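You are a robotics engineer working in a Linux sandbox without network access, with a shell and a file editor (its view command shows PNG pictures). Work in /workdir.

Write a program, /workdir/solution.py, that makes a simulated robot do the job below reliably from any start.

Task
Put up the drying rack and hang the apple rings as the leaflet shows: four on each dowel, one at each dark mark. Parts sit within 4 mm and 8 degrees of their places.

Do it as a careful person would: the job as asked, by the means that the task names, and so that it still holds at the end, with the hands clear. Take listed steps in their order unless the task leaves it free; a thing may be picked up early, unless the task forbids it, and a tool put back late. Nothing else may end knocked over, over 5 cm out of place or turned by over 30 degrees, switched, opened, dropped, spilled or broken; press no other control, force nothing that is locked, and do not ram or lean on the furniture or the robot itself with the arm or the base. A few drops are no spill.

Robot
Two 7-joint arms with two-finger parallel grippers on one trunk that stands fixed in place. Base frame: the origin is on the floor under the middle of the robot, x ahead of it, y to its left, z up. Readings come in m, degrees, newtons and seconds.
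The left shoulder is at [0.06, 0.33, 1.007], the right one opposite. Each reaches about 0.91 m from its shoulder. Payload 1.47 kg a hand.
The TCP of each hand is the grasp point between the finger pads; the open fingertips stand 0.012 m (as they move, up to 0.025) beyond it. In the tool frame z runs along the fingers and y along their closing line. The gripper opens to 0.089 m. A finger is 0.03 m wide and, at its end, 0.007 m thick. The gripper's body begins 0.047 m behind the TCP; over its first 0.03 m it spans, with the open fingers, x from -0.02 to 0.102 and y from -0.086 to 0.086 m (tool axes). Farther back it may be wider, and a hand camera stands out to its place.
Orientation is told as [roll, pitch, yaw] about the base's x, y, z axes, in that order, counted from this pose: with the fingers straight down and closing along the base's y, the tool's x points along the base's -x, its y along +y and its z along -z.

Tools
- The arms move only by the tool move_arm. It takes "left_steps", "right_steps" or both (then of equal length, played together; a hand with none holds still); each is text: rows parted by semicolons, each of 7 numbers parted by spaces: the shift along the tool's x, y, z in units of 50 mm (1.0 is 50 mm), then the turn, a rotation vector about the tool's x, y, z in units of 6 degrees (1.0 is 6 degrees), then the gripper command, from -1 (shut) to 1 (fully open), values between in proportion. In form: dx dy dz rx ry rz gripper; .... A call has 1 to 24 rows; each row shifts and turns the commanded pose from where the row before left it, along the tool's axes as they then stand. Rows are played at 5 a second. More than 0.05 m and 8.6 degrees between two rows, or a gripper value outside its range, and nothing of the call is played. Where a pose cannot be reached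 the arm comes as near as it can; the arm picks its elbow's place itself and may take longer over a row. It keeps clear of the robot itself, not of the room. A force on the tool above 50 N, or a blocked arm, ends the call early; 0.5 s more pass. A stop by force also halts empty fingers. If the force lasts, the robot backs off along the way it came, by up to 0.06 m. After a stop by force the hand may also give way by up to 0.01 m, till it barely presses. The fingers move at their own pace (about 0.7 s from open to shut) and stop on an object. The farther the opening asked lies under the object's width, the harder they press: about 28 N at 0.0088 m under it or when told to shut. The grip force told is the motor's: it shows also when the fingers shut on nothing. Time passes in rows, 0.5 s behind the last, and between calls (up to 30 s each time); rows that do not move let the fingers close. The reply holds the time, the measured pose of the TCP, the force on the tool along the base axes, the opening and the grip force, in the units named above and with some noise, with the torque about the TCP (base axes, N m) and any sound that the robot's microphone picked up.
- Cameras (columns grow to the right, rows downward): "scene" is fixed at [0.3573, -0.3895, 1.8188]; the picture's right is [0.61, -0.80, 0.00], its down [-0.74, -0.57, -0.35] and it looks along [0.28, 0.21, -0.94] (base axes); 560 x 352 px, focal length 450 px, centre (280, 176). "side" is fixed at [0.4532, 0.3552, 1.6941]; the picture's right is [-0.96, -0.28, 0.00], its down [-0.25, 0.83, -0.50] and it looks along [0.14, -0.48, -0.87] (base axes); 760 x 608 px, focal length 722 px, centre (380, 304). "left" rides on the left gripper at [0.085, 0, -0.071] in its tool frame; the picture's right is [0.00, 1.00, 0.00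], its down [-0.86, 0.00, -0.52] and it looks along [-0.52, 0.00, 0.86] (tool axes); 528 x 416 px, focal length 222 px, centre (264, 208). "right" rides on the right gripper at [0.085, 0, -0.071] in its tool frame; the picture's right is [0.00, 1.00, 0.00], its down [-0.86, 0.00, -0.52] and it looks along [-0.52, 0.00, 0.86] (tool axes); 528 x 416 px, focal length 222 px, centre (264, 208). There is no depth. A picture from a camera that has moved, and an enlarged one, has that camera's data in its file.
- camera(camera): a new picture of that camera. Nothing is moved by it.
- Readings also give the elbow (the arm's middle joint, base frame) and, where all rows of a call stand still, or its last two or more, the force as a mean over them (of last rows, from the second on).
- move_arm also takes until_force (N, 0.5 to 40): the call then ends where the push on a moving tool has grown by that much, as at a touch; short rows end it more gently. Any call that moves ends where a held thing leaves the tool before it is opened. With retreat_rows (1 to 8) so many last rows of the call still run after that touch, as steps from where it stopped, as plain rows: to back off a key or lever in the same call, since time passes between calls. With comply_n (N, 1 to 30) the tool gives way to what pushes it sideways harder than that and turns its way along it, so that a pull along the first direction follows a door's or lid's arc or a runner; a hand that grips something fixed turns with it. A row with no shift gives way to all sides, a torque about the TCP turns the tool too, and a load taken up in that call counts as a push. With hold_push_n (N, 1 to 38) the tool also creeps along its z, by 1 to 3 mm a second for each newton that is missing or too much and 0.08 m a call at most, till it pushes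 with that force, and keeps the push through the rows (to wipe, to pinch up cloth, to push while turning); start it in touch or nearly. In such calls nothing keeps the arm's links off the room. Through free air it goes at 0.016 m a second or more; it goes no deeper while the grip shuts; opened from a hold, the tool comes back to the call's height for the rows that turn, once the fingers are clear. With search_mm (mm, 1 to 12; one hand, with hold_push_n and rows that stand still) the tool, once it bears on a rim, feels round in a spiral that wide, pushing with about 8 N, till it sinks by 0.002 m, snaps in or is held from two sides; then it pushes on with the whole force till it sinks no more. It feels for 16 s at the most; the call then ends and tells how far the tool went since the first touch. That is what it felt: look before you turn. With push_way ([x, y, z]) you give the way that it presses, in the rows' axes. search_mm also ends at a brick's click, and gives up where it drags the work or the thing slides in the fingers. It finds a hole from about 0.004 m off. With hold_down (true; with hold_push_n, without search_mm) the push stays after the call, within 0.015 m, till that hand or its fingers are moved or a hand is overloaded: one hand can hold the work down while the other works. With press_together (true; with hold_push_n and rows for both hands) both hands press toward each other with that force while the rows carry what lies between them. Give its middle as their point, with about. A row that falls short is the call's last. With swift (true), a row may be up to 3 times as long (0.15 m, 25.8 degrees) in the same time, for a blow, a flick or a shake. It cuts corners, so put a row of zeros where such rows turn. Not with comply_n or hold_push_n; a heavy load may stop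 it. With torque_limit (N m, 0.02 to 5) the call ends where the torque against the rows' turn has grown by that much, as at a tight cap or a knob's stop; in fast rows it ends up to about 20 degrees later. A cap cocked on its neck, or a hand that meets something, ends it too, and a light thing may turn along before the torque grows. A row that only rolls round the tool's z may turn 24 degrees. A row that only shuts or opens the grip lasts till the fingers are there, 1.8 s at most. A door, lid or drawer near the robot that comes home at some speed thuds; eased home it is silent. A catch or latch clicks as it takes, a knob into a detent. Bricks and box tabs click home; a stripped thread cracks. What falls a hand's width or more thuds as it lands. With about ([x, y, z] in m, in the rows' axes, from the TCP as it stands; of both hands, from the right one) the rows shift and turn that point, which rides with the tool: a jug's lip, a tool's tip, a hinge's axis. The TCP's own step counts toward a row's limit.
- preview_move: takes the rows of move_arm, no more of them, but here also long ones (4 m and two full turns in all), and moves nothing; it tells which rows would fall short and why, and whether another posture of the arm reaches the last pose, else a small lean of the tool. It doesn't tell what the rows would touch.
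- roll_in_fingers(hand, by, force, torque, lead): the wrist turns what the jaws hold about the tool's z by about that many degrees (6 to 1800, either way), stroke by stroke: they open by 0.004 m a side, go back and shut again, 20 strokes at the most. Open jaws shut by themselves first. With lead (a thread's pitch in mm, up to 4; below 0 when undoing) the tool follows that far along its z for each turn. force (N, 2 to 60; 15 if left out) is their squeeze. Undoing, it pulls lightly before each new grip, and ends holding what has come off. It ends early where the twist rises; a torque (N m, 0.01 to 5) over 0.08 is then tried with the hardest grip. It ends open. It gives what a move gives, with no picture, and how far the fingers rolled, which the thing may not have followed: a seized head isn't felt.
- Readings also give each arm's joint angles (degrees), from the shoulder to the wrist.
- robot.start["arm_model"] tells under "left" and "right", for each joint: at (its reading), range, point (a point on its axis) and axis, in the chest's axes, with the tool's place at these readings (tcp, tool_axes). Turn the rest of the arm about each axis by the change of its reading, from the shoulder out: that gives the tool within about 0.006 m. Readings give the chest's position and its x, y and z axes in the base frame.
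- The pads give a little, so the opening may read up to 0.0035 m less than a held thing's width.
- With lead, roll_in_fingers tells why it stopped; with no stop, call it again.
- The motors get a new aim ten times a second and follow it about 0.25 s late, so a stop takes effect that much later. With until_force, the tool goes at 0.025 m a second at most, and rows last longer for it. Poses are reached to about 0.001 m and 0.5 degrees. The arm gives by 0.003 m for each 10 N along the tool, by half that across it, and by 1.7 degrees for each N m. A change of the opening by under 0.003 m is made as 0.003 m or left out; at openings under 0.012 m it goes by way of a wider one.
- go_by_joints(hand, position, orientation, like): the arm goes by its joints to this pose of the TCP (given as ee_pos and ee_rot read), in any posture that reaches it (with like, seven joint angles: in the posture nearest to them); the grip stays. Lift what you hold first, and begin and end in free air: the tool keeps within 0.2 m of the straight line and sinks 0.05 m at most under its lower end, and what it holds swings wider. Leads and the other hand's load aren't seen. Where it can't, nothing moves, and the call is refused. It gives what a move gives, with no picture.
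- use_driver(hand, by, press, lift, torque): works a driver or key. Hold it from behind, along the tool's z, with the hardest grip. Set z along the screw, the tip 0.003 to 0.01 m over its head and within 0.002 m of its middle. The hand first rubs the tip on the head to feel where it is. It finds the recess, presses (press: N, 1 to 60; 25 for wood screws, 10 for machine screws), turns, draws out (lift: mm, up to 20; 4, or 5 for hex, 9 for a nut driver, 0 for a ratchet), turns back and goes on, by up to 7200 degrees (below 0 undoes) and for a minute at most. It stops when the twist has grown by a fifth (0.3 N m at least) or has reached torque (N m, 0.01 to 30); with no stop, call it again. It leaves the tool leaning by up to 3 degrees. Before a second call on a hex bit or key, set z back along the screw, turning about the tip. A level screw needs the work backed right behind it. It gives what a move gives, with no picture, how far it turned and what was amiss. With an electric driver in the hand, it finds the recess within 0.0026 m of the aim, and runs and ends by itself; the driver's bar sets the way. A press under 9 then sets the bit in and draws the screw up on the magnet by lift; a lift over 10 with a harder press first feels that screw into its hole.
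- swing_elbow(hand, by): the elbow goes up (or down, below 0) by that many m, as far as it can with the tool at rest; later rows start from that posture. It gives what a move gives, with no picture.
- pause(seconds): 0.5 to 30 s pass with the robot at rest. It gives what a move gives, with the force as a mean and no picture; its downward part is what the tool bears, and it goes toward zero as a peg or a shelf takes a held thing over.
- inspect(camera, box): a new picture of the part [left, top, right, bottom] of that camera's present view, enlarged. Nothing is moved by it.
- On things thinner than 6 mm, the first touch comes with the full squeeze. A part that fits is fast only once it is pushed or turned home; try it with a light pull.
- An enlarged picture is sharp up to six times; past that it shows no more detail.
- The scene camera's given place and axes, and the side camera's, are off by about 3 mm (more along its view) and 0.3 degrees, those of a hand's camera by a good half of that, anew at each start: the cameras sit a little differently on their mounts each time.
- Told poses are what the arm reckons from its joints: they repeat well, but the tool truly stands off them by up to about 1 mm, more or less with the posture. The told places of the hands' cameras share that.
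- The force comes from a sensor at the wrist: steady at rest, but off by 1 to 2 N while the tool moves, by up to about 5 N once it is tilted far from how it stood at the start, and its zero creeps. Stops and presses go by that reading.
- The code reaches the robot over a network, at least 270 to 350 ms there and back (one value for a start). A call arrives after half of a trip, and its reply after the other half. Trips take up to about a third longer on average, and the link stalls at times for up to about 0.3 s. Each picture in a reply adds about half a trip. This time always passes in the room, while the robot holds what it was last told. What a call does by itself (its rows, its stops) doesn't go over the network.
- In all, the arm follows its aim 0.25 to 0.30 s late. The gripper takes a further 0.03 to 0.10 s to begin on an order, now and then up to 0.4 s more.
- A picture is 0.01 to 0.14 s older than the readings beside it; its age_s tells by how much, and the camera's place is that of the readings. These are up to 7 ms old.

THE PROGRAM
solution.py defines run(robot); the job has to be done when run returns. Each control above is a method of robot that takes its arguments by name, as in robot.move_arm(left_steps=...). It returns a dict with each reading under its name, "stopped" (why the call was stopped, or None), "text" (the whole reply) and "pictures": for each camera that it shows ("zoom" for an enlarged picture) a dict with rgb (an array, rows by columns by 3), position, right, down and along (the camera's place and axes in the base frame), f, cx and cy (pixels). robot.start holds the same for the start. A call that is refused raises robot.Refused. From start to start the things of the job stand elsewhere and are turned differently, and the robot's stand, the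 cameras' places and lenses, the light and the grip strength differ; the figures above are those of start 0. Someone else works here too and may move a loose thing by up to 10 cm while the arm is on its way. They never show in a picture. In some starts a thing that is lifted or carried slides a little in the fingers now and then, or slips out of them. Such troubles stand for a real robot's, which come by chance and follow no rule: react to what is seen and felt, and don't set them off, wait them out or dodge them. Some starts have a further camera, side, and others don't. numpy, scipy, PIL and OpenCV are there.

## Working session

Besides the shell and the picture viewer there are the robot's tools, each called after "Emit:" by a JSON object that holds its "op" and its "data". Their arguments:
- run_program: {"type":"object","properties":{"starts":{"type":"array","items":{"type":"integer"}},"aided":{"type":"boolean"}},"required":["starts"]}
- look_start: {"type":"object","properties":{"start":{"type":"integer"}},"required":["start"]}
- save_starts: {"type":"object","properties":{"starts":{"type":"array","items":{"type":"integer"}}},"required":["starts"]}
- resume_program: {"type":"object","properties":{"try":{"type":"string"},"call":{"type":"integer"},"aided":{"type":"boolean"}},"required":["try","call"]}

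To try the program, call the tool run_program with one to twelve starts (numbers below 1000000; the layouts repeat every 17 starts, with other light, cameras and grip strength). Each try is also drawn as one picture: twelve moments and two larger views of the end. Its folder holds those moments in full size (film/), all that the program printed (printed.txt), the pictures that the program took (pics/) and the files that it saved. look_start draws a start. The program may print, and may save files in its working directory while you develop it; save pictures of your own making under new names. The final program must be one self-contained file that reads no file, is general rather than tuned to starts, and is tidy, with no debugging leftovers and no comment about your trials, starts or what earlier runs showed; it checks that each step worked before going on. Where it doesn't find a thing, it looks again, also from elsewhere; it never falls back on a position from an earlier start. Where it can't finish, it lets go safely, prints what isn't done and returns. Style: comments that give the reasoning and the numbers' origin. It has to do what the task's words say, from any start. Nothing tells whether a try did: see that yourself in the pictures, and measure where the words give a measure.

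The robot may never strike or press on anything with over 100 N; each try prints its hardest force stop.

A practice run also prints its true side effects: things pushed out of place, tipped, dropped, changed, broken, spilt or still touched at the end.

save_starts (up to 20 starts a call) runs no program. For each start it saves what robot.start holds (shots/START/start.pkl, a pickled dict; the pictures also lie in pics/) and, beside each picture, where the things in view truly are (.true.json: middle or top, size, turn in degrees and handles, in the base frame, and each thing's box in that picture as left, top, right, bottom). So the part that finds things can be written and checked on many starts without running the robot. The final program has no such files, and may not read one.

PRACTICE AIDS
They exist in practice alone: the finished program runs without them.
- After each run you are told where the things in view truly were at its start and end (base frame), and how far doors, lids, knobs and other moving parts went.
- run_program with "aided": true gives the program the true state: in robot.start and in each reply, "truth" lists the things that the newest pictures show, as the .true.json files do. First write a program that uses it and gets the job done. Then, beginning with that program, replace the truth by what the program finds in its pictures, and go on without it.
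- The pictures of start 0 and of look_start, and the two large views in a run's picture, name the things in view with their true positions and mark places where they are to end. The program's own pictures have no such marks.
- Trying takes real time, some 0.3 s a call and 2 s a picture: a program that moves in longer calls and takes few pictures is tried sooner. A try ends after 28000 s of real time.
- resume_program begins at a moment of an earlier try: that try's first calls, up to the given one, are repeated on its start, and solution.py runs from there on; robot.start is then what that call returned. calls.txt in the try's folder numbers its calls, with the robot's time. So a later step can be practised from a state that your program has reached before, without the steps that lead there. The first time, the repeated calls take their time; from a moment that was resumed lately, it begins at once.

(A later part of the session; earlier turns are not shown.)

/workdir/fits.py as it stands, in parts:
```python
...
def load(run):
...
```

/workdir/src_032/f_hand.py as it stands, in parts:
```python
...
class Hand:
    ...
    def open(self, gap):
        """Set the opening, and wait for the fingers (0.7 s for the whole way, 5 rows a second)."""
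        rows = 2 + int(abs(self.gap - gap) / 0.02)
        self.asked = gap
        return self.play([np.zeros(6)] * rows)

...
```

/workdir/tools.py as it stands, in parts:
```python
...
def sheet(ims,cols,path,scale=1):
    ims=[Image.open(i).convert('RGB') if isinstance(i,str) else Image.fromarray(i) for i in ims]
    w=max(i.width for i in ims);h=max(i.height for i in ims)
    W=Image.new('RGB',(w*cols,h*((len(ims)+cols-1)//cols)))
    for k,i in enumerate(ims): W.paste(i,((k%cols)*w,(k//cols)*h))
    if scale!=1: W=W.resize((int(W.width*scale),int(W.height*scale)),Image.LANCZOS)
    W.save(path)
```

```bash
cd /workdir && sed -n 1,380p src/g_job.py
```

```text
# ---------------------------------------------------------------- the job

def up_and_near(along, roll):
    """The direction square to a level axis, rolled from straight up toward the robot."""
    near = unit(np.cross(along, Z))
    near *= -np.sign(near[0])
    return np.cos(np.radians(roll)) * unit(Z - along * along[2]) + np.sin(np.radians(roll)) * near


def from_above(grip):
    return [grip.shifted(0.06 * Z), grip]


class Job:
    GRIP_DEEP = 0.028               # length of dowel between the pads while it is threaded
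    GRIP_SHORT = 0.0115             # ... and when centred: it stands 14 mm out of the post
    PAD_CORNER = np.array([0.015, 0, fingertip(Dowel.width)])       # the one that reaches farthest along it
    LEAN, ROLL = 20, 70             # of the hand that holds a dowel, see end_grip
    RAISED = SLOT_DEEP - DOWEL_R + RING_R + 0.007       # above its bed, ring and fingers pass the posts by 7 mm
    # Places to look from (ahead, aside, height), round by round as long as something is missing.
    VIEWPOINTS = (((-0.06, 0.22, 0.28), (-0.19, 0.06, 0.28), (-0.22, 0.32, 0.28)),
                  ((-0.04, 0.36, 0.24), (-0.06, 0.08, 0.24), (-0.24, 0.16, 0.22)),
                  ((-0.14, 0.38, 0.2), (-0.14, 0.2, 0.2), (-0.12, -0.08, 0.3)))

    def __init__(self, robot):
        self.robot, self.world = robot, World()
        readings = dict(robot.start)
        self.left, self.right = self.hands = [Hand(robot, self.world, n, readings) for n in ('left', 'right')]
        self.left.other, self.right.other = self.right, self.left
        self.trued = set()          # the rows that have been set right
        self.checked = False        # whether the last look at the whole rack found all in place
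        self.setbacks = 0           # troubles since a step last worked

    @property
    def row(self):
        """The row whose turn it is."""
        return next((row for row in ROWS if row not in self.trued), None)

    def hand_on(self, side):
        return self.left if side > 0 else self.right

    def attempt(self, action, *arguments, times=1):
        """Whether an action went through without a trouble."""
        for _ in range(times):
            try:
                action(*arguments)
                return True
            except Exception as trouble:        # whatever it was, the hands must not be left in the work
                print(trouble)
        return False

    def do(self):
        if self.attempt(self.look_around, times=3):
            for _ in range(70):     # without troubles the job has 19 steps
                self.setbacks = 0 if self.attempt(self.step) else self.setbacks + 1
                if self.checked or self.setbacks > 6:
                    break
                if self.setbacks:
                    self.attempt(self.recover, times=2)
        self.finish()

    def step(self):
        """Do the next thing in the leaflet's order."""
        world = self.world
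        if not world.base:
            raise Trouble('the base is not to be seen')
        for side, row in itertools.product(SIDES, ROWS):
            if not world.post_in(row, side):
                return self.set_post(row, side)
        if self.row:
            return self.work_on_row(self.row, self.hand_on(-self.row))
        self.look_over_rack()

    def work_on_row(self, row, holder):
        world, threader = self.world, holder.other
        for hand in self.hands:
            if type(hand.held) is Dowel and (hand is threader or self.grip_depth(hand) < 0.7 * self.GRIP_DEEP):
                return self.lay(hand, row)      # from its forks it can be taken properly
        dowel = holder.held or world.dowel_in(row)
        rings = world.rings_on(dowel, threader.side) if dowel else []
        wanted = len(rings) < len(MARKS) and (threader.load or world.loose(Ring))
        if not holder.load:
            if not dowel:
                return self.take_dowel(holder, row)
            return self.lift_dowel(holder, row) if wanted else self.true_row(holder, row)
        if not threader.load:
            self.hold_level(holder, row)
            for ring, mark in zip(rings, MARKS):
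                place = dowel.hanging(threader.side * mark).p
                if norm(ring.pose.p - place) > 0.008:       # it slipped on the way in
                    self.move_hung_ring(threader, dowel, ring, place)
                    return self.look_at_hung_ring(threader, ring)
        if not wanted:
            return self.lay(holder, row)
        if threader.load or self.take_ring(threader, MARKS[len(rings)]):
            self.thread(threader, row, MARKS[len(rings)])

    # -- looking round, and starting afresh after a trouble

    def look_around(self):
        for hand in self.hands:
            hand.raise_elbow()
        for hand in self.hands:
            for aside in (0.3, 0.25, 0.35):
                hand.travel(hand.viewpoint(-0.1, aside))
                if hand.calibrate():
                    break
        pictures = [hand.look() for hand in self.hands]
        self.world.search(pictures, [Base])
        self.survey(pictures)

    def survey(self, pictures):
        """Let the free hands look over the table until everything is accounted for."""
        world, free = self.world, [hand for hand in self.hands if not hand.load]
        for viewpoints in self.VIEWPOINTS:
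            for hand in free:
                hand.other.make_way()
                pictures += [hand.look() for place in viewpoints if hand.go(hand.viewpoint(*place))]
            world.drop_moved(pictures)
            world.search(pictures)
            if world.base and free and not world.is_complete():
                world.search_rack(self.overlook(free[-1]))
                world.search(pictures, fallen=True)
            if world.is_complete():
                break

    def recover(self):
        """Find out what the hands really hold and where everything is now."""
        world = self.world
        for hand in sorted(self.hands, key=lambda h: type(h.held) is Dowel):
            part = hand.held
            if part and not hand.still_holds():
                world.forget(*hand.load)
                hand.release(part.opening)
                hand.back_off()
            elif part and part in world.placed():
                hand.release(hand.gap + 0.012)
                hand.back_off()
            elif type(part) is Post and part.pose.p[2] < TABLE + 0.1:
                hand.move(hand.pose.shifted(0.02 * Z), pace=0.01)       # if it slid, it may reach into a socket
            elif not part and hand.pose.p[2] < Hand.CRUISE + 0.03:
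                hand.open(min(max(hand.gap + 0.01, hand.asked), Hand.WIDEST))
                hand.back_off()
        self.survey([hand.look() for hand in self.hands])
        self.trued = {row for row in self.trued if world.is_full(row)}
        for hand in self.hands:
            if type(hand.held) is Dowel:
                hand.carry(hand.held)
            elif hand.held and (self.setbacks in (2, 4) or not self.grip_is_known(hand)):
                self.set_down(hand)                         # this grip leads nowhere

    def finish(self):
        """Put down what is still held, take the hands away and tell what is not done."""
        for hand in sorted(self.hands, key=lambda h: type(h.held) is Dowel):
            if type(hand.held) is Dowel:
                self.attempt(self.lay, hand, self.row)
            elif hand.held:
                self.attempt(self.set_down, hand)
            if hand.held:
                self.attempt(hand.let_go)
        for hand in self.hands:
            self.attempt(hand.make_way)
        faults = list(self.world.faults()) or ['the rings are not checked to be in their places'] * (not self.checked)
        if faults:
            print('not done:', '; '.join(faults))

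    def find_base_again(self, picture, slide=0):
        if not self.world.measure_base([picture], [0.003, 0.003, 0, 0, 0, 0.5], slide):
            raise Trouble('the base is not where it was')

    # -- taking and putting down

    def pick(self, hand, parts, grips):
        """Take one of some parts of a kind by the best of its `grips(part)`; False if none will do."""
        if not parts:
            return False
        hand.other.make_way()
        hand.open(parts[0].opening)
        choice = hand.approach([option for part in parts for option in grips(part)], hand.asked)
        if not choice:
            return False
        part = choice.part
        self.look_closely(hand, part)
        # That choice was made from afar. Make it anew, keeping the hand's turn if that can be.
        choice = hand.approach([o._replace(cost=o.cost + hand.pose.gap_to(o.stops[0])[1]) for o in grips(part)], hand.asked)
        if not choice:
            return self.pick(hand, [p for p in parts if p is not part], grips)
        grip = choice.stops[-1]
        hand.move(grip.shifted(0.022 * Z))
        hand.settle(grip.shifted(0.022 * Z), 0.001)
        if not hand.move(grip, guard=3.5) and hand.pose.gap_to(grip)[0] > 0.003:
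            raise Trouble('the hand met something on its way down')
        if type(part) is not Ring:
            hand.settle(grip, 0.0008)
        # The pads draw the part to their middle, and square a post.
        closing = hand.pose.R[:, 1]
        if type(part) is Post:
            part.pose = part.pose.squared(closing)
        if type(part) is not Dowel:
            part.pose = part.pose.shifted(closing * (closing @ (hand.pose.p - part.pose.p)))
        if not hand.grasp(part):
            raise Trouble('the fingers missed')
        hand.move(hand.pose.shifted({Post: 0.012, Ring: 0.02, Dowel: 0.025}[type(part)] * Z), pace=0.01)
        return True

    def look_closely(self, hand, part):
        """Measure a loose part from just above. One picture tells its height and tilt poorly: the ground gives those."""
        world, pictures = self.world, [hand.look_at(part)]
        play = [0.003] * 3 + list(np.minimum(part.play[3:], 0.5 + 5 * part.pose.R[2] ** 2))
        nudged = [part.pose.shifted([x, y, 0]) for x, y in itertools.product(np.arange(-0.01, 0.011, 0.005), repeat=2)]
        guesses = part.twins() if type(part) is Post and part.upright else [part.pose]
        if not (world.seek(part, pictures, guesses, play) or world.seek(part, pictures, nudged, play, needed=0.7)):
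            world.doubt(part)
            raise Trouble('a part is not where it was')
        world.ground(part)

    def fetch(self, hand, parts, grips):
        """Take one of some parts that lie awkwardly and put it down for a hand, in as good a stance as
        can be. `grips(part)` gives costs and poses of the tool. False if none can be taken."""
        def onward(taker, rank, part, grip):
            held = grip.inverse() * part.pose
            choice = taker.choose(self.spots(part, held, hand.side, part.stances(held)[rank]), part.opening, {part: held})
            return choice and [grip.shifted(0.06 * Z), *choice.stops]

        def options(taker, rank, part):
            return [Option(cost, from_above(grip), part, partial(onward, taker, rank, part, grip)) for cost, grip in grips(part)]
        for rank, taker in itertools.product(range(3), (hand, hand.other)):
            if not taker.load and self.pick(taker, parts, partial(options, taker, rank)):
                self.set_down(taker, hand.side)
                return True
        return False

    def near(self, hand, kind):
        """The loose parts of a kind on a hand's side or in the middle."""
        return [p for p in self.world.loose(kind) if hand.side * (p.pose.p - self.world.middle)[1] > -BASE_HALF[1]]

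    def give_up(self, hand, kind):
        """What cannot be taken though it is near may have been a false find."""
        self.world.doubt(*self.near(hand, kind))
        raise Trouble(f'no {kind.__name__.lower()} can be taken')

    def spots(self, part, held, side, stances):
        """Ways to put a held part down on a clear and even spot beside the rack."""
        world = self.world
        for x, y in itertools.product(np.arange(-0.16, 0.05, 0.025), np.arange(0.18, 0.35, 0.025)) if stances else ():
            spot = (world.middle + [x, side * y, 0]) * [1, 1, 0] + (TABLE + 0.003) * Z
            size = np.abs(stances[0]) @ part.half
            outline = Block(Pose(spot), size * [1, 1, 0.01], part.disc).skin(0.01)
            on_mat = np.min([np.ones(len(outline)), *(np.abs(m.pose.local(outline)[:, :2]).max(1) - MAT_HALF[0]
                                                      for m in world.all(Mat))], 0)
            clear = min([0.06, *(b.distance(outline).min() for b in world.others(part) + world.rest)])
            if (on_mat.min() > 0.006 or on_mat.max() < -0.006) and clear > 0.015:
                # To stand it up, the arm needs a lying post's fork away from it if near, else toward it.
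                for R in (R for R in stances if R[0, 2] * (spot[0] - 0.65) < 0.001):
                    tool = Pose(spot + (size[2] + 2 * MAT_HALF[2] * (on_mat[0] < 0)) * Z, R) * held.inverse()
                    yield Option(20 * norm(spot - part.pose.p) - 200 * clear - 3 * tool.R[0, 0], [tool.shifted(0.025 * Z), tool])

    @staticmethod
    def grip_is_known(hand):
        return hand.measure_grip([hand.look_at(hand.held)], [0.001, 0.001, 0.001, 2, 2, 2])

    def set_down(self, hand, side=None):
        part = hand.held
        if not self.grip_is_known(hand):
            hand.regrip(part.pose.shifted(-0.015 * Z))      # it may have slid down so far
        for stances in part.stances(hand.load[part]):
            choice = hand.approach(self.spots(part, hand.load[part], side or hand.side, stances), part.opening, pace=0.02)
            if choice:
                hand.move(choice.stops[-1].shifted(-0.02 * Z), pace=0.003, guard=2.5)
                hand.release(part.opening)
                self.world.ground(part)
                return hand.back_off()
        raise Trouble('there is no room to put a part down')

    # -- posts

    def seated_tool(self, grip, seat):
        """The tool's pose when the post that it holds so is in its seat, with the hand on the near side."""
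        tools = [seat * Pose(np.zeros(3), turn(Z, a)) * grip.inverse() for a in (0, 180)]
        return max(tools, key=lambda tool: tool.R[:, 2] @ seat.R[:, 0])

    def set_post(self, row, side):
        world, hand = self.world, self.hand_on(side)
        seat = world.base.seat(row, side)

        def grips(post):
            """Pads on the two slotted faces, 13 mm under the top; tilted, the arm reaches the far sockets."""
            heading = heading_of(pointing(post.pose.R[:, 0], X))
            aside = side * world.base.pose.local(post.pose.p)[1]
            for tilt in (35, 42, 28, 21, 50) if post.upright else ():
                grip = placing([-0.003, 0, 0.012], leaning(heading, tilt), post.pose.at((POST_HALF[2] - 0.013) * Z))
                tool = self.seated_tool(grip.inverse() * post.pose, seat)
                for twist, _ in hand.postures(*from_above(grip), tool.shifted(0.03 * Z), tool)[:1]:
                    # The inner post first: it would stand in the way of the outer one.
                    cost = abs(tilt - 35) / 5 + max(0, twist - 70) / 10 + 100 * (aside < 0) + 50 * abs(aside)
                    yield Option(cost, from_above(grip), post, lambda tool=tool: [tool.shifted(0.03 * Z), tool])

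        def any_grips(post):
            """Also for a fallen one: somewhere along it, the pads' corner at or past its axis. At the
            first five tilts the camera clears the table both while the post lies and when it stands."""
            for roll, tilt, under, past in itertools.product(
                    (0, 90, 180, 270), (70, 77, -40, -50, 35, 55, 90, 110, 130, -70, -90, -110, -130),
                    (0.03, 0.018, 0.045, 0.06, 0.072), (0.006, 0)):
                R = post.pose.R @ leaning(roll, tilt)
                across = post.pose.R @ turn(Z, roll) @ X * np.sign(tilt)
                grip = placing([0.015 * np.sign(R[:, 0] @ across), 0, fingertip(post.width)], R,
                               post.pose.at((POST_HALF[2] - under) * Z) + past * across)
                if R[2, 2] < -0.5 and (-60 < tilt < 80 or not post.upright):
                    yield 100 * abs(under - 0.03) + 4 * (not past) - 3 * R[0, 0], grip
        if hand.other.load:
            return self.set_down(hand.other)
        if not hand.load:
            # A fallen post comes first: it may lie where the next one is to go.
            fallen = [post for post in self.near(hand, Post) if not post.upright]
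            for post in fallen:
                self.look_from_both_sides(hand, post)
            if self.fetch(hand, fallen, any_grips):
                return
        if hand.load or self.pick(hand, world.loose(Post), grips):
            self.insert(hand, row, side)
        elif not self.fetch(hand, [post for post in world.loose(Post) if post.upright], any_grips):
            self.give_up(hand, Post)

    def look_from_both_sides(self, hand, post):
        """See how a fallen post lies. In line with it, its fork cannot be told from its foot."""
        world, pictures, across = self.world, [], unit(np.cross(post.pose.R[:, 2], Z))
        hand.other.make_way()
        for side in SIDES:
            for aside in side * np.outer((0.14, 0.09, 0.04, -0.01, -0.06), across):
                R = leaning(0, hand.DOWNWARD - np.degrees(np.arctan2(aside[0], 0.25)))
                goal = placing(hand.mount.p, R, post.pose.p + aside + 0.25 * Z)
                if hand.postures(goal, hand.home) and hand.go(goal, then=[hand.home]):
                    pictures.append(hand.look_at(post))
                    break
        if len(pictures) < 2:
            return
        # It may lean on something with one end, and be rolled too.
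        guesses = [Pose(twin.p + 0.006 * Z * (tilt != 0), turn(across, tilt) @ twin.R @ turn(Z, roll))
                   for twin in post.twins() for roll in (0, 30, 60) for tilt in (0, -14, 14)]
        if not world.seek(post, pictures, guesses, [0.005] * 3 + [8, 8, 15], 0.008, 0.5):
            world.doubt(post)
            raise Trouble('a fallen post is not where it seemed')

        def evidence(twin):
            _, support, count = fit(Slot(twin), pictures, [0.0003, 0.0003, 0.001, 0, 0, 0], 0.002, world.others(post))
            return count * (support - 0.3)      # by chance, a third of the points find an edge
        post.pose = max(post.twins(), key=evidence)

    def insert(self, hand, row, side):
        world, post = self.world, hand.held

        def tool(height, short=0):
            return self.seated_tool(hand.load[post], world.base.seat(row, side) * Pose([-short, 0, height]))
        # Held 25 mm short, the post leaves its socket open to view: one picture shows both, so that
        # the camera's errors drop out. The socket leaves it only 0.5 mm a side.
        hand.travel(tool(SOCKET_DEEP + 0.01, 0.025), then=[tool(0)], pace=0.02)
        socket = world.base.seat(row, side).at([[0.04, s * 0.03, SOCKET_DEEP - POST_HALF[2]] for s in SIDES])
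        picture = hand.look(np.vstack([post.block().skin(0.05), socket]))
        if not hand.measure_grip([picture], [0.002, 0.0003, 0.001, 0.2, 2, 0.2]):
            raise Trouble('the post sits badly in the fingers')
        self.find_base_again(picture)
        hand.move(tool(SOCKET_DEEP + 0.004), pace=0.01)
        hand.settle(tool(SOCKET_DEEP + 0.004))
        hand.move(tool(-0.008), pace=0.003, guard=8)
        if not world.post_in(row, side):
            hand.feel_down()
        if not world.post_in(row, side):
            hand.move(tool(SOCKET_DEEP + 0.01), pace=0.01)
            raise Trouble('the post does not go in')
        hand.release(post.opening)
        post.pose = world.base.seat(row, side)
        hand.move(hand.pose.shifted(0.06 * Z), pace=0.02)
        if not world.measure(post, [hand.look_at(post)], post.play_in_rack, needed=0.5):
            world.forget(post)
            raise Trouble('the post is not in its socket')

    # -- dowels

    def end_grip(self, dowel_pose, side, deep, roll, sunk=0.002):
        """The tool's pose with the last `deep` of the dowel's end on that side between the pads.
```

```bash
cd /workdir && sed -n 380,750p src/g_job.py
```

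```text
        """The tool's pose with the last `deep` of the dowel's end on that side between the pads.

        The hand leans away from the rings, to leave room for the other one and for the posts.
        Rolled toward the robot, its pads lie above and below the dowel: they then bear the rings'
        lever by pressure, while friction alone lets the dowel sag at about 0.07 N m (four rings).
        """
        inward = pointing(dowel_pose.R[:, 1], -side * Y)
        out = up_and_near(inward, roll)
        R = frame(np.sin(np.radians(self.LEAN)) * inward - np.cos(np.radians(self.LEAN)) * out, inward)
        corner = dowel_pose.p + (deep - DOWEL_HALF) * inward - sunk * out
        return placing(self.PAD_CORNER, R, corner)

    def holding_at(self, holder, grip, row, height, before=0, roll=ROLL):
        """The pose of a hand that holds a dowel so, at a height over its forks, with the pads just
        outside the post. The dowel is then still 16 mm too far toward that hand."""
        along = pointing(grip.R[:, 1], X)
        bed = self.world.base.bed(row)
        inward = -holder.side * bed.R[:, 1]
        return placing(grip.p + along * (along @ (self.PAD_CORNER - grip.p)),
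                       frame(inward, up_and_near(inward, roll)) @ frame(along, -Z).T,
                       bed.at([-before, holder.side * (DOWEL_HALF - self.GRIP_SHORT), height]))

    def take_dowel(self, holder, row):
        """A fallen dowel may leave room only for a short grip, or only at its other end."""
        def grips(hand, deep, dowel):
            for roll, sunk in itertools.product((0, 10, 20, 30, -10, -20), (0.002, 0.0005, -0.002)):
                grip = self.end_grip(dowel.pose, hand.side, deep, roll, sunk)
                # The farther one first, so that none is carried over the other.
                yield Option(abs(roll - 10) / 10 + 1500 * (0.002 - sunk) - 300 * dowel.pose.p[0], from_above(grip), dowel,
                             partial(self.dowel_way, hand, grip.inverse() * dowel.pose, row))
        if holder.other.load:
            return self.set_down(holder.other)
        for hand, deep in itertools.product((holder, holder.other), (self.GRIP_DEEP, self.GRIP_SHORT)):
            if self.pick(hand, self.world.loose(Dowel), partial(grips, hand, deep)):
                stops = self.dowel_way(hand, hand.load[hand.held], row)
                for i in range(3):
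                    hand.go(stops[i], then=stops[i + 1:], pace=0.02)
                self.hold_level(hand, row)
                self.measure_dowel(hand)
                if Ring in self.world.missing():        # if it had fallen, they may have stayed on it
                    self.world.search_rack(self.overlook(hand.other))
                    hand.carry(hand.held)
                return
        self.give_up(holder, Dowel)

    def dowel_way(self, holder, grip, row):
        """Low to the rack, up in front of the near posts, over them to its own, and down. At first
        its end stands well out beside the base, where it could be taken again after a fall."""
        out = 0.025 * holder.side * self.world.base.pose.R[:, 1]
        return [*(self.holding_at(holder, grip, -1, height, before, roll=20).shifted(out)
                  for height, before in ((-0.035, 0.1), (-0.03, 0.03), (0.025, 0.03))),
                *(self.holding_at(holder, grip, row, height) for height in (self.RAISED, 0))]

    def grip_depth(self, holder):
        return DOWEL_HALF - abs(holder.held.pose.local(holder.pose.at(self.PAD_CORNER))[1])

    def hold_level(self, holder, row):
        """Bring the held dowel to where it is threaded: level, over its forks."""
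        dowel = holder.held
        station, laid = (self.holding_at(holder, holder.load[dowel], row, height) for height in (self.RAISED, 0))
        ends = [[0, s * DOWEL_HALF, 0] for s in SIDES]
        off = norm(dowel.pose.at(ends) - (station * holder.load[dowel]).at(ends)).max()
        if off > 0.02:
            holder.travel(station, then=[laid], pace=0.02)
        elif off > 0.0015:
            holder.move(station, pace=0.004)

    def measure_dowel(self, holder, *pictures):
        """See how the dowel sits in the fingers. The holder's camera lies in the plane in which it
        can swing, so once rings hide the marks, a picture from elsewhere is needed too."""
        dowel, pads = holder.held, holder.pose.at(self.PAD_CORNER)
        swung = [dowel.pose.turned(turn(holder.pose.R[:, 1], a), pads) for a in (-4, -2, 2, 4) if pictures]
        lengthwise = 0.003 * (len(holder.load) == 1)        # only the marks tell that
        if not holder.measure_grip([holder.look_at(dowel), *pictures], [0.003, lengthwise, 0.003, 1.5, 0, 1.5], 0.006, swung):
            raise Trouble('the dowel sits badly in the fingers')

    def sight_tip(self, holder, picture):
        """Find the dowel's free tip through a ring's hole, and swing the dowel's pose to match."""
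        dowel, pads = holder.held, holder.pose.at(self.PAD_CORNER)
        out = pointing(dowel.pose.R[:, 1], -holder.side * Y)
        tip = Tip(Pose(dowel.pose.p + DOWEL_HALF * out, frame(out, Z)))
        starts = [tip.pose * Pose([x, y, 0]) for x, y in itertools.product(np.arange(-0.004, 0.0041, 0.002), repeat=2)]
        pose, support, _ = best_fit(tip, [picture], [0.004, 0.004, 0, 0, 0, 0], 0.002, (), starts)
        if support > 0.55:
            swing = np.cross(unit(tip.pose.p - pads), unit(pose.p - pads))
            holder.regrip(dowel.pose.turned(turn_by(np.degrees(swing)), pads))
        return support > 0.55

    def lay(self, holder, row):
        world, dowel = self.world, holder.held

        def tool(height):
            return self.holding_at(holder, holder.load[dowel], row, height)
        self.hold_level(holder, row)
        self.measure_dowel(holder, self.overlook(holder.other))
        holder.move(tool(0.013), pace=0.008)
        holder.settle(tool(0.013))
        holder.move(tool(0.0005), pace=0.002, guard=3)
        if not world.dowel_in(row):
            holder.move(tool(self.RAISED), pace=0.008)
            raise Trouble('the dowel does not go into the forks')
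        holder.release(dowel.opening)
        holder.move(holder.pose.shifted(0.04 * holder.side * world.base.pose.R[:, 1]), pace=0.015)

    def shift_of(self, row):
        return self.world.base.bed(row).local(self.world.dowel_in(row).pose.p)[1]

    def grip_in_forks(self, hand, row, deep):
        """Come in from the side and take a dowel's end where it stands out of its post."""
        dowel = self.world.dowel_in(row)
        # 1 mm high, so that the closing fingers lift the dowel rather than press on the post.
        grip = self.end_grip(dowel.pose, hand.side, deep, self.ROLL, 0.004).shifted(0.001 * Z)
        aside = grip.shifted((deep + 0.014) * hand.side * self.world.base.pose.R[:, 1])
        hand.open(dowel.opening)
        hand.travel(aside, then=[grip])
        hand.settle(aside)
        if not hand.move(grip, pace=0.004, guard=3) and hand.pose.gap_to(grip)[0] > 0.003:
            raise Trouble('the hand met something on its way to the dowel')
        hand.settle(grip)
        if not hand.grasp(dowel):
            raise Trouble('the fingers missed the dowel')
        return grip

    def shift_dowel(self, holder, row, goal):
        """Carry a dowel along in its forks by its very end. Slid instead, it would drag the loose posts askew."""
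        along, shift = self.world.base.pose.R[:, 1], self.shift_of(row)
        hand = holder if min(holder.side * shift, holder.side * goal) > -0.004 else holder.other
        grip = self.grip_in_forks(hand, row, self.GRIP_SHORT + min(0, hand.side * shift, hand.side * goal * (hand is holder)))
        there = grip.shifted(((goal if hand is holder else 0) - shift) * along)
        hand.move(grip.shifted(0.002 * Z), there.shifted(0.002 * Z), pace=0.004)
        hand.settle(there.shifted(0.002 * Z))
        hand.move(there.shifted(-0.0005 * Z), pace=0.002, guard=3)
        hand.release(Dowel.opening)
        hand.move(hand.pose.shifted(0.03 * hand.side * along), pace=0.015)

    def lift_dowel(self, holder, row):
        """Take a dowel out of its forks again, to thread the rings that it lacks."""
        if holder.other.load:
            return self.set_down(holder.other)
        self.inspect_row(holder.other, row)
        goal = holder.side * (self.GRIP_DEEP - self.GRIP_SHORT)
        if abs(self.shift_of(row) - goal) > 0.002:
            return self.shift_dowel(holder, row, goal)
        self.grip_in_forks(holder, row, self.GRIP_DEEP)
        holder.move(holder.pose.shifted(self.RAISED * Z), pace=0.006)

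    # -- rings

    def ring_grip(self, ring, up, heading, tilt, sunk):
        """Across the ring, with the pads' lowest corner `sunk` under its middle plane; at a steep
        tilt that corner is just past its centre."""
        axes = frame(up, X + 0.01 * Y) @ turn(Z, heading)
        corner = ring.pose.p + axes @ [0.0015 - 0.014 * max(0, 1 - tilt / 45), 0, -sunk]
        return placing([-0.015, 0, fingertip(ring.width)], axes @ leaning(0, tilt), corner)

    def take_ring(self, hand, mark):
        """False if a ring first had to be put where it can be taken."""
        world = self.world

        def farness(ring):
            return 100 * norm(ring.pose.p - self.turning_place(hand))

        def onward(ring, grip):
            held = grip.inverse() * ring.pose
            stops = self.threading(hand, ring, held, mark)
            return stops and [self.ring_level(hand, held), *stops]

        def grips(ring):
            """The steep tilt lets the dowel pass the camera later on. A ring on its rim leaves
            both faces free, and room for an even steeper one."""
            up = pointing(ring.pose.R[:, 2], Z)
            faces, tilts = ([up], (57, 52, 46)) if up[2] > 0.3 else ([up, -up], (57, 65, 72))
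            for face, heading, tilt, sunk in itertools.product(faces, range(-75, 76, 15), tilts, (0.003, 0.001)):
                grip = self.ring_grip(ring, face, heading, tilt, sunk)
                cost = farness(ring) + abs(heading + 15 * hand.side) / 20 + abs(57 - tilt) / 3 + 4 * (sunk < 0.003)
                yield Option(cost, from_above(grip), ring, partial(onward, ring, grip))

        def any_grips(ring):
            for face, heading, tilt in itertools.product((1, -1), range(-180, 180, 15), (0, 20, 35, 50)):
                grip = self.ring_grip(ring, face * ring.pose.R[:, 2], heading, tilt, 0.003)
                if grip.R[2, 2] < -0.5:
                    yield farness(ring) - 2 * grip.R[0, 0], grip
        if not self.pick(hand, world.loose(Ring), grips):
            if not self.fetch(hand, world.loose(Ring), any_grips):
                self.give_up(hand, Ring)
            return False
        held = hand.load[hand.held]
        hand.go(self.ring_level(hand, held), then=self.threading(hand, hand.held, held, mark) or (), pace=0.025)
        return True

    def turning_place(self, hand):
        """Where a ring is turned upright: beside the rack, low, and far from the table's edge."""
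        return self.world.base.pose.at([0, hand.side * 0.21, 0.045])

    def ring_level(self, hand, held):
        heading = heading_of(self.world.base.pose.R[:, 0]) - 15 * hand.side
        R = turn(Z, heading) @ frame(pointing(held.R[:, 2], X), Z).T
        return placing(held.p, R, self.turning_place(hand) - 0.018 * Z)

    def threading(self, hand, ring, held, mark):
        """The stops by which a ring, held so, is slid over the free tip to a mark (counted toward
        that tip), or None. At the second stop the camera sees the tip through the ring's hole."""
        dowel = hand.other.held
        out = pointing(dowel.pose.R[:, 1], hand.side * Y)
        axis = pointing(held.R[:, 2], X)
        options = []
        for roll, skew in itertools.product((0, 15, 30, 45), (0, 4, 8, 12)):
            # Tipping the ring a little takes the camera off the dowel's line; it swings back by its weight.
            R = turn(unit(np.cross(out, Z)), skew) @ frame(out, up_and_near(out, roll)) @ frame(axis, -Z).T
            # The top of the hole is where it will hang.
            at_mark = placing(held.p, R, dowel.pose.p + (mark + HOLE_R * np.sin(np.radians(skew))) * out)
            sighting = placing(held.p + 0.025 * unit(held.p - hand.mount.p), R, dowel.pose.p + DOWEL_HALF * out)
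            options.append(Option(abs(roll - 15) / 15 + skew / 2, [
                placing(held.p, R, self.turning_place(hand)), sighting, at_mark.shifted((DOWEL_HALF + 0.02 - mark) * out),
                at_mark, at_mark.shifted(-(HANG - 0.003) * Z), at_mark * Pose(-0.07 * Z)], ring))
        choice = hand.choose(options, ring.opening, load={})
        return choice and choice.stops

    def thread(self, hand, row, mark):
        holder, ring = hand.other, hand.held

        def plan():
            stops = self.threading(hand, ring, hand.load[ring], mark)
            if not stops:
                raise Trouble('the ring cannot be brought to the dowel')
            return stops

        def sight():
            stops = plan()
            if hand.pose.gap_to(stops[1])[1] > 30:
                hand.go(stops[0], then=stops[1:], pace=0.025)
            hand.travel(stops[1], then=stops[2:], pace=0.02)
            picture = hand.look_at(ring)
            if not hand.measure_grip([picture], [0.002, 0.002, 0.00015, 5, 5, 0]):
                raise Trouble('the ring sits badly in the fingers')
            return self.sight_tip(holder, picture)
        if not sight():
            self.measure_dowel(holder, self.overlook(hand))
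            self.hold_level(holder, row)
            sight()
        before_tip, at_mark, lowered, away = plan()[2:]
        hand.settle(before_tip, 0.001)
        hand.move(at_mark, pace=0.018)
        hand.settle(at_mark, 0.0007)
        hand.move(lowered, pace=0.004)
        hand.release(ring.opening)
        ring.pose = holder.held.hanging(hand.side * mark)
        holder.carry(ring)
        hand.move(away, pace=0.02)
        self.look_at_hung_ring(hand, ring)

    def look_at_hung_ring(self, hand, ring):
        holder, dowel = hand.other, hand.other.held
        picture = hand.look_at(ring, dowel)
        if not self.measure_hung_ring(dowel, ring, picture):
            holder.unload(ring)
            raise Trouble('the ring does not hang where it should')
        holder.carry(ring)
        self.measure_dowel(holder, picture)

    def measure_hung_ring(self, dowel, ring, picture):
        """False, and the ring is forgotten, if it does not hang near its place."""
        station = dowel.station_of(ring.pose.p)
        guesses = [dowel.hanging(station + by, askew) for by in (0, -0.005, 0.005) for askew in (0, -10, 10, -20, 20)]
        if not self.world.seek(ring, [picture], guesses, ring.play_in_rack, 0.005):
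            self.world.forget(ring)
            return False
        ring.pose = Pose(dowel.hanging(dowel.station_of(ring.pose.p)).p, ring.pose.R)
        return True

    def move_hung_ring(self, hand, dowel, ring, place):
        """Nip a hung ring's top between its faces, which squares it, and carry it along to a place."""
        along = pointing(dowel.pose.R[:, 1], Y)
        under = dowel.pose.p + dowel.station_of(ring.pose.p) * along
        shift = along * ((place - under) @ along)

        def grips():
            for tilt in (30, 40, 20, 50):
                # The fingertips stay 6 mm from the dowel.
                grip = placing([0, 0, fingertip(2 * RING_HALF) + DOWEL_R + 0.006], leaning(heading_of(along) - 90, tilt), under)
                yield Option(abs(tilt - 30) / 10, [grip * Pose(-0.05 * Z), grip, grip.shifted(shift)], ring)
        hand.other.make_way()
        hand.open(0.026)
        choice = hand.approach(grips(), hand.asked)
        if not choice:
            raise Trouble('a hung ring cannot be reached')
        above, grip, goal = choice.stops
        hand.settle(above, 0.001)
        # As seen from afar or by the other hand, both places are up to 3 mm off for this one.
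        self.world.measure(ring, [hand.look_at(ring)], [0.002, 0.002, 0.003, 5, 2, 0], needed=0.5)
        grip, goal = (pose.shifted(along * (along @ (ring.pose.p - under))) for pose in (grip, goal))
        if not hand.move(grip, guard=3):
            raise Trouble('the hand met something on its way to the hung ring')
        hand.other.unload(ring)
        if not hand.grasp(ring, 2 * RING_HALF):
            raise Trouble('the fingers missed the hung ring')
        hand.move(grip.shifted(0.002 * Z), goal.shifted(0.002 * Z), pace=0.004)
        hand.settle(goal.shifted(0.0005 * Z))
        hand.release(0.02)
        ring.pose = dowel.hanging(dowel.station_of(place))
        hand.move(hand.pose * Pose(-0.05 * Z), pace=0.015)

    # -- truing and checking

    def overlook(self, hand):
        """A picture of the rack from above. The camera looks a little backward, past its fingers."""
        base = self.world.base.pose
        if abs(base.local(hand.other.pose.p)[1]) < 0.1:
            hand.other.make_way()
        for near, aside in ((0.02, 0.02), (0.04, 0.05), (0.07, 0.1)):
            R = leaning(heading_of(base.R[:, 0]), hand.DOWNWARD - 8)
            goal = placing(hand.mount.p, R, base.at([-near, hand.side * aside, 0.31]))
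            if hand.pose.is_near(goal, 0.005, 2) or (hand.postures(goal) and hand.go(goal)):
                picture = hand.look(Block(base, BASE_HALF + [0, 0.02, 0.09]).skin(0.1))
                self.find_base_again(picture, 0.02)
                return picture
        raise Trouble('the rack cannot be looked at')

    def inspect_row(self, viewer, row):
        world, picture = self.world, self.overlook(viewer)
        dowel = world.dowel_in(row)
        rings = world.rings_on(dowel)
        guesses = [world.base.bed(row) * Pose((self.shift_of(row) + by) * Y) for by in (0, -0.006, 0.006)]
        if not world.seek(dowel, [picture], guesses, dowel.play_in_rack, 0.006):
            world.forget(dowel, *rings)
            raise Trouble('the dowel is not in the forks')
        for ring in rings:
            if not self.measure_hung_ring(dowel, ring, picture):
                raise Trouble('a ring is not where it was hung')

    def rings_off(self, row, share):
        """The rings that are off by more than a share of the 4 mm and 8 degrees allowed, with their
        places. Where the dowel is not quite centred, they go between the mark and where it should be."""
        bed, half_shift, found = self.world.base.bed(row), self.shift_of(row) / 2, []
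        for ring, mark in zip(self.world.rings_on(self.world.dowel_in(row), -row), MARKS):
            place = bed.at([0, -row * mark + half_shift, -HANG])
            turned = angle_between(pointing(ring.pose.R[:, 2], Y), bed.R[:, 1])
            if norm(ring.pose.p - place) + abs(half_shift) > share * 0.004 or turned > share * 8:
                found.append((ring, place))
        return found

    def true_row(self, holder, row):
        """Centre the dowel, and set right each ring that is off by half of what is allowed."""
        for _ in range(4):
            self.inspect_row(holder.other, row)
            if abs(self.shift_of(row)) > 0.0015:
                self.shift_dowel(holder, row, 0)
            elif self.rings_off(row, 0.5):
                for ring, place in self.rings_off(row, 0.5):
                    self.move_hung_ring(self.hand_on((place - self.world.middle)[1]), self.world.dowel_in(row), ring, place)
            else:
                break
        self.trued.add(row)

    def look_over_rack(self):
        """The last check, with the hands off the work."""
        world = self.world
        if not world.is_complete():
            self.survey([])         # with both hands free, all of the table can be seen
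        self.left.make_way()
        for row in ROWS:
            if world.dowel_in(row):
                self.inspect_row(self.right, row)
            lacking = not world.dowel_in(row) or (world.loose(Ring) and not world.is_full(row))
            if lacking or abs(self.shift_of(row)) > 0.0025 or self.rings_off(row, 0.7):
                self.trued.discard(row)
        self.checked = self.trued == set(ROWS)


def run(robot):
    Job(robot).do()
```

```bash
cd /workdir && ls runs/037_start119 runs/037_start119/pics | tail -40; tail -40 runs/037_start119/calls.txt | cut -c1-200; cat runs/037_start119/printed.txt; cat dev.py; cat src/z_dev.py
```

```text
360_zoom.json
360_zoom.png
361_zoom.json
361_zoom.png
367_zoom.json
367_zoom.png
384_zoom.json
384_zoom.png
395_zoom.json
395_zoom.png
396_zoom.json
396_zoom.png
400_zoom.json
400_zoom.png
412_zoom.json
412_zoom.png
420_zoom.json
420_zoom.png
421_zoom.json
421_zoom.png
426_zoom.json
426_zoom.png
440_zoom.json
440_zoom.png
447_zoom.json
447_zoom.png
448_zoom.json
448_zoom.png
451_zoom.json
451_zoom.png
452_zoom.json
452_zoom.png
462_zoom.json
462_zoom.png
482_zoom.json
482_zoom.png
486_zoom.json
486_zoom.png
487_zoom.json
487_zoom.png
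400 709.8 s inspect
401 710.4 s inspect
402 712.3 s move_arm
403 714.5 s go_by_joints
404 714.8 s inspect
405 715.3 s inspect
406 717.6 s move_arm
407 718.8 s move_arm
408 719.8 s move_arm
409 721.1 s move_arm
410 722.2 s move_arm
411 724.5 s move_arm
412 726.0 s move_arm
413 727.9 s move_arm
414 728.3 s inspect
415 730.2 s move_arm
416 731.3 s move_arm
417 732.5 s move_arm
418 733.6 s move_arm
419 734.6 s move_arm
420 735.7 s move_arm
421 738.0 s move_arm
422 739.1 s move_arm
423 740.2 s move_arm
424 741.3 s move_arm
425 742.4 s move_arm
426 744.0 s move_arm
427 746.5 s move_arm
428 747.7 s move_arm
429 748.8 s move_arm
430 749.9 s move_arm
431 751.1 s move_arm
432 752.6 s move_arm
433 754.3 s move_arm
434 754.6 s inspect
435 757.2 s move_arm
436 760.8 s go_by_joints
437 761.1 s inspect
438 762.1 s inspect
439 764.9 s go_by_joints
import json,glob,pickle,sys,time
from PIL import Image
exec(''.join(open(f).read() for f in sorted(glob.glob('/workdir/src/[a-e]_*.py'))))
from tools import sheet
def raw(p):
    d=json.load(open(p.replace('.png','.json')));d['rgb']=np.array(Image.open(p).convert('RGB'));return d
def toolpose(d):
    s,c=np.array([.52,.86])/np.hypot(.52,.86);al,dn=np.array(d['along']),np.array(d['down'])
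    R=frame(c*al-s*dn,-s*al-c*dn);return Pose(np.array(d['position'])-R@[.085,0,-.071],R)
def draw(pic,items,others=(),k=1):
    im=np.clip(pic.rgb,0,255).astype(np.uint8)
    if k!=1: im=cv2.resize(im,None,fx=k,fy=k,interpolation=cv2.INTER_CUBIC)
    for part,pose,col in items:
        P,N=pic.outline(part,pose,others)
        for u in (pic.pixel(P)+.5)*k-.5: cv2.circle(im,tuple(int(v) for v in u*16),16,col,-1,cv2.LINE_AA,4)
    return im
np.set_printoptions(precision=2,suppress=True,linewidth=160)

# ---- development instrumentation
import pickle as _pk, sys as _sys, traceback as _tb
_T={'n':0, 'job':None, 'log':[], 'stock':[], 'calls':0}
def _say(*a):
    j=_T['job'];print('%5.0f'%(j.left.readings['time'] if j else 0),*a)
def _mm(v): return '['+' '.join('%.1f'%x for x in np.atleast_1d(v)*1000)+']'
def _dg(v): return '['+' '.join('%.1f'%x for x in np.atleast_1d(v))+']'
_KIND={'Base':'rack base','Post':'forked','Dowel':'wooden dowel','Ring':'apple ring','Mat':'blue'}
_note=Hand.note
def _n(self,reply):
    for l in reply.get('text','').split('\n'):
        if any(k in l for k in ('short by','leant','thud','sound','heard','blocked','left the tool','keeps clear','itself')): _say('!',self.name,l[:200])
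    return _note(self,reply)
Hand.note=_n
_pic=Hand.picture
def _p(self,raw,reply):
    p=_pic(self,raw,reply);p.raw=raw;p.hand=self.name;p.truth=reply.get('truth');return p
Hand.picture=_p
def _strip(p): return dict(hand=p.hand,eye=p.eye,told=np.array(p.raw['position']),axes=p.axes,f=p.f,cx=p.raw['cx'],cy=p.raw['cy'],hands=[(b.pose.p,b.pose.R,b.half,b.disc) for b in p.hands])
def _truth(kind,p,pictures):
    tr=[t for q in pictures for t in (q.truth or []) if _KIND[kind] in t['name'] and 'centre' in t]
    return min(tr,key=lambda t:norm(t['centre']-p)) if tr else None
_fit=fit
def fit(*a,**k):
    r=_fit(*a,**k)
    if _T.get('best') is None or r[1]>_T['best'][1]: _T['best']=r
    return r
def _logged(name):
    f=getattr(World,name)
    def g(self,part,pictures,*a,**k):
        before=part.pose;_T['best']=None
        ok=f(self,part,pictures,*a,**k)
        who=_sys._getframe(1);who=(who.f_back if who.f_code.co_name in('measure_grip','measure_base','measure_hung_ring') else who).f_code.co_name
        if who=='confirm' or _T['best'] is None: return ok
        pose,support,count=_T['best'];kind=type(part).__name__;t=_truth(kind,pose.p,pictures)
        ax=2 if kind in('Ring','Post') else 1
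        _say('  m%d'%_T['n'],who,name[0],kind,'ok' if ok else 'FAIL','%.2f'%support,count,'moved',_mm(pose.p-before.p),'%.1f'%before.gap_to(pose)[1],*(('err',_mm(pose.p-t['centre']),'true',t['yaw'],t['tilt']) if t else ()),'axis',_dg(np.degrees(np.arcsin(np.clip(pose.R[:,ax],-1,1)))))
        _T['log'].append(dict(n=_T['n'],who=who,kind=kind,before=(before.p,before.R),after=(pose.p,pose.R),play=a[0 if name=='measure' else 1],support=support,truth=t,others=[(b.pose.p,b.pose.R,b.half,b.disc) for b in self.others(part)],pics=[_strip(p) for p in pictures]))
        _T['n']+=1
        return ok
    setattr(World,name,g)
_logged('measure');_logged('seek')
def _things(w): return [(type(p).__name__,p.pose.p,p.pose.R,p.carried) for p in w.things]
_ts=World.search
def _t(self,pictures,*a,**k):
    old={id(t):t.pose for t in self.things};keep=list(self.things)
    _T['stock'].append(dict(things=_things(self),pics=[_strip(p) for p in pictures],truth=[t for p in pictures for t in p.truth or []],bare=self.bare.copy()))
    _ts(self,pictures,*a,**k)
    _say('  stock',len(_T['stock'])-1,len(pictures),'missing',[k.__name__ for k in self.missing()],'gone',[(type(t).__name__,_mm(t.pose.p)) for t in keep if t not in self.things])
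    for t in self.things:
        kind=type(t).__name__;tr=_truth(kind,t.pose.p,pictures)
        if (len(keep)>1 and (id(t) not in old or old[id(t)].gap_to(t.pose)[0]>.003)) or (tr and norm(t.pose.p-tr['centre'])>.004):
            _say('    thing',kind,'new' if id(t) not in old else 'old',_mm(t.pose.p),'z',_dg(t.pose.R[:,2]),*(('err',_mm(t.pose.p-tr['centre']),tr['yaw'],tr['tilt']) if tr else ()))
World.search=_t
_fg=World.forget
def _f2(self,*parts):
    _say('  forget',*[(type(t).__name__,_mm(t.pose.p)) for t in parts],_sys._getframe(1).f_code.co_name);_fg(self,*parts)
World.forget=_f2
_sr=World.search_rack
def _sr2(self,picture):
    keep=list(self.things);_sr(self,picture);_say('  rack found',*[(type(t).__name__,_mm(t.pose.p)) for t in self.things if t not in keep])
World.search_rack=_sr2
_bf=best_fit
def best_fit(part,pictures,*a):
    r=_bf(part,pictures,*a)
    if type(part) is Tip:
        _say('  m%d'%_T['n'],'tip %.2f'%r[1],r[2],'moved',_mm(r[0].p-part.pose.p))
        _T['log'].append(dict(n=_T['n'],who='tip',kind='Tip',before=(part.pose.p,part.pose.R),after=(r[0].p,r[0].R),support=r[1],others=[],pics=[_strip(p) for p in pictures]));_T['n']+=1
    return r
_fd=Hand.feel_down
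def _fd2(self):
    p=self.pose;_fd(self);_say('  felt',_mm(self.pose.p-p.p),self.readings['stopped'])
Hand.feel_down=_fd2
def _trace(cls,name):
    f=getattr(cls,name)
    def g(self,*a,**k):
        _say('>',name,*[getattr(x,'name',round(x,4) if isinstance(x,(int,float)) else type(x).__name__) for x in a])
        return f(self,*a,**k)
    setattr(cls,name,g)
for _f in 'set_post insert take_dowel take_ring thread lay shift_dowel lift_dowel survey recover move_hung_ring look_from_both_sides set_down true_row look_over_rack finish'.split():
    if hasattr(Job,_f): _trace(Job,_f)
_fe=Job.fetch
def _fe2(self,hand,parts,grips):
    if parts: _say('> fetch',hand.name,*[type(p).__name__+_mm(p.pose.p) for p in parts])
    return _fe(self,hand,parts,grips)
Job.fetch=_fe2
_ti=Trouble.__init__
def _tr(self,*a):
    _ti(self,*a);_say('TROUBLE',*a,'@',*[f.name for f in _tb.extract_stack() if len(f.name)>3 and f.name[0] not in '_<'][-4:])
Trouble.__init__=_tr
def _at(self,action,*arguments,times=1):
    def act(*a):
        try: action(*a)
        except Trouble: raise
        except Exception: print('EXC Error',_tb.format_exc()[-900:]);raise
    return _at0(self,act,*arguments,times=times)
_at0=Job.attempt;Job.attempt=_at
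_sw=Hand.go_high
def _s(self,goal,then):
    r=_sw(self,goal,then)
    if not r: _say('  swing failed',self.name,_mm(goal.p),_dg(self.joints))
    return r
Hand.go_high=_s
_sw2=Hand.swing
def _s2(self,pose,joints,splits=2):
    r=_sw2(self,pose,joints,splits)
    if not r or splits<2 or np.abs(self.joints-joints).max()>8: _say('  hop',self.name,r,_dg(joints.round()),_dg((self.joints-joints).round()))
    return r
Hand.swing=_s2
_grasp=Hand.grasp
def _g(self,*a):
    r=_grasp(self,*a);_say('  grasp',r,self.gap,self.read('grasp_force'),'J',_dg(self.joints.round()));return r
Hand.grasp=_g
_mv=Hand.move
def _mv2(self,*stops,pace=0.04,guard=None):
    f0=np.array(self.read('ft_force'));p0=self.pose
    r=_mv(self,*stops,pace=pace,guard=guard)
    if guard: _say('  guarded',r,'went',_mm(self.pose.p-p0.p),'left',_mm(stops[-1].p-self.pose.p),'dF',_dg(np.array(self.read('ft_force'))-f0),'T',_dg(100*np.array(self.read('torque'))),*(() if r else ('J',_dg(self.joints.round()))))
    return r
Hand.move=_mv2
_cal=Hand.calibrate
def _c(self):
    r=_cal(self);_say('  calibrate',self.name,r,_mm(self.mount.p));return r
Hand.calibrate=_c
_ro=Job.rings_off
def _ro2(self,row,share):
    r=_ro(self,row,share);bed=self.world.base.bed(row);R=self.world.rings_on(self.world.dowel_in(row))
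    _say('  errors',row,_mm(self.shift_of(row)),_mm([bed.local(x.pose.p)[1]-m for x,m in zip(R,MARKS)]),_dg([angle_between(pointing(x.pose.R[:,2],Y),bed.R[:,1]) for x in R]),len(r));return r
Job.rings_off=_ro2
def _report(robot,job):
    T=[t for c in ('scene','left','right') for t in robot.camera(camera=c).get('truth',[]) if 'centre' in t]
    T=list({(t['name'],tuple(t['centre'])):t for t in T}.values())
    b=[t for t in T if 'rack base' in t['name']]
    if not b: return
    B=Pose(b[0]['centre'],turn(Z,b[0]['yaw']+90))
    for k in ('forked','wooden','apple'):
        print('END',k,*['%s y%d t%d'%(_mm(B.local(np.array(t['centre']))).replace('.0',''),(t['yaw']-b[0]['yaw']+45)%90-45,t['tilt']) for t in sorted(T,key=lambda t:(round(B.local(np.array(t['centre']))[0],1),t['centre'][1])) if k in t['name'] and t.get('yaw') is not None])
_init=Job.__init__
def _i(self,robot):
    _init(self,robot);_T['job']=self
Job.__init__=_i
_run=run
def run(robot):
    import io,contextlib
    buf=io.StringIO()
    with contextlib.redirect_stdout(buf):
        try:
            if '_inject' in globals(): _inject(robot)
            _run(robot)
        except Exception: print('EXC',_tb.format_exc()[-900:])
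        _say('finished')
        if 'truth' in robot.start: _report(robot,_T['job'])
    open('log.txt','w').write(buf.getvalue());_pk.dump(_T['log'],open('fits.pkl','wb'));_pk.dump(_T['stock'],open('stock.pkl','wb'))
    print('\n'.join(l[:120] for l in buf.getvalue().split('\n') if 'TROUBLE' in l or 'Error' in l or 'not done' in l)[-300:])
```

```bash
cd /workdir && cat tools.py | head -60; ls runs/037_start119; for s in 119 115 125; do ls runs/037_start$s/pics | grep png | tail -8 | tr '\n' ' '; echo; done; python - <<'E'
import json
print(json.load(open('/workdir/runs/037_start119/pics/487_zoom.json')))
E
```

```text
import json,numpy as np,cv2
from PIL import Image
def loadpic(p):
    d=json.load(open(p.replace('.png','.json')))
    d={k:(np.array(v) if isinstance(v,list) else v) for k,v in d.items()}
    d['rgb']=np.array(Image.open(p).convert('RGB'))
    return d
def proj(c,P):
    d=np.asarray(P,float)-c['position']
    z=d@c['along']
    return np.stack([c['cx']+c['f']*(d@c['right'])/z,c['cy']+c['f']*(d@c['down'])/z],-1)
def unproj(c,uv,z):
    uv=np.asarray(uv,float)
    r=((uv[...,:1]-c['cx'])/c['f'])*c['right']+((uv[...,1:]-c['cy'])/c['f'])*c['down']+c['along']
    t=(z-c['position'][2])/r[...,2:]
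    return c['position']+t*r
def ortho(c,ctr,yaw,w,h,res,z):
    a=np.radians(yaw);ex=np.array([np.cos(a),np.sin(a),0]);ey=np.array([np.sin(a),-np.cos(a),0])
    u=(np.arange(int(w/res))+.5)*res-w/2;v=(np.arange(int(h/res))+.5)*res-h/2
    P=np.array([ctr[0],ctr[1],z])+u[None,:,None]*ex+v[:,None,None]*ey
    uv=proj(c,P).astype(np.float32)-.5
    return cv2.remap(c['rgb'],uv[...,0],uv[...,1],cv2.INTER_CUBIC)
def sheet(ims,cols,path,scale=1):
    ims=[Image.open(i).convert('RGB') if isinstance(i,str) else Image.fromarray(i) for i in ims]
    w=max(i.width for i in ims);h=max(i.height for i in ims)
    W=Image.new('RGB',(w*cols,h*((len(ims)+cols-1)//cols)))
    for k,i in enumerate(ims): W.paste(i,((k%cols)*w,(k//cols)*h))
    if scale!=1: W=W.resize((int(W.width*scale),int(W.height*scale)),Image.LANCZOS)
    W.save(path)
calls.txt
film
film.png
pics
printed.txt
solution.py
447_zoom.png 448_zoom.png 451_zoom.png 452_zoom.png 462_zoom.png 482_zoom.png 486_zoom.png 487_zoom.png 
458_zoom.png 459_zoom.png 465_zoom.png 477_zoom.png 482_zoom.png 494_zoom.png 495_zoom.png 496_zoom.png 
469_zoom.png 470_zoom.png 480_zoom.png 501_zoom.png 507_zoom.png 518_zoom.png 519_zoom.png 520_zoom.png 
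{'position': [0.703, -0.1664, 1.0664], 'right': [-0.0198, -0.9999, 0.0001], 'down': [-0.9894, 0.0196, 0.144], 'along': [-0.144, 0.0027, -0.9895], 'f': 315.3, 'cx': 296.6, 'cy': 289.6, 'age_s': 0.028}
```

```bash
cd /workdir && python - <<'E'
from tools import *
sheet(['runs/037_start119/pics/%s_zoom.png'%n for n in (462,482,486,487)],2,'pics/a.png',1.6)
for n in (447,448,451,452,462,482,486,487):
    d=json.load(open('runs/037_start119/pics/%d_zoom.json'%n));print(n,d['position'],d['f'])
E
grep -n inspect runs/037_start119/calls.txt | tail -12; ls runs/037_start119/film
```

```text
447 [0.6576, -0.3614, 0.9589] 620.2
448 [0.5777, -0.0621, 0.9154] 300.7
451 [0.7029, -0.1662, 1.0665] 314.3
452 [0.5779, -0.0578, 0.9156] 300.7
462 [0.703, -0.1664, 1.0664] 314.3
482 [0.703, -0.1664, 1.0664] 315.3
486 [0.7029, -0.1665, 1.0664] 315.3
487 [0.703, -0.1664, 1.0664] 315.3
374:374 664.5 s inspect
375:375 665.1 s inspect
380:380 675.3 s inspect
393:393 699.5 s inspect
400:400 709.8 s inspect
401:401 710.4 s inspect
404:404 714.8 s inspect
405:405 715.3 s inspect
414:414 728.3 s inspect
434:434 754.6 s inspect
437:437 761.1 s inspect
438:438 762.1 s inspect
00_0s.png
01_25s.png
02_66s.png
03_88s.png
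04_130s.png
05_188s.png
06_238s.png
07_339s.png
08_419s.png
09_520s.png
10_718s.png
11_765s.png
```

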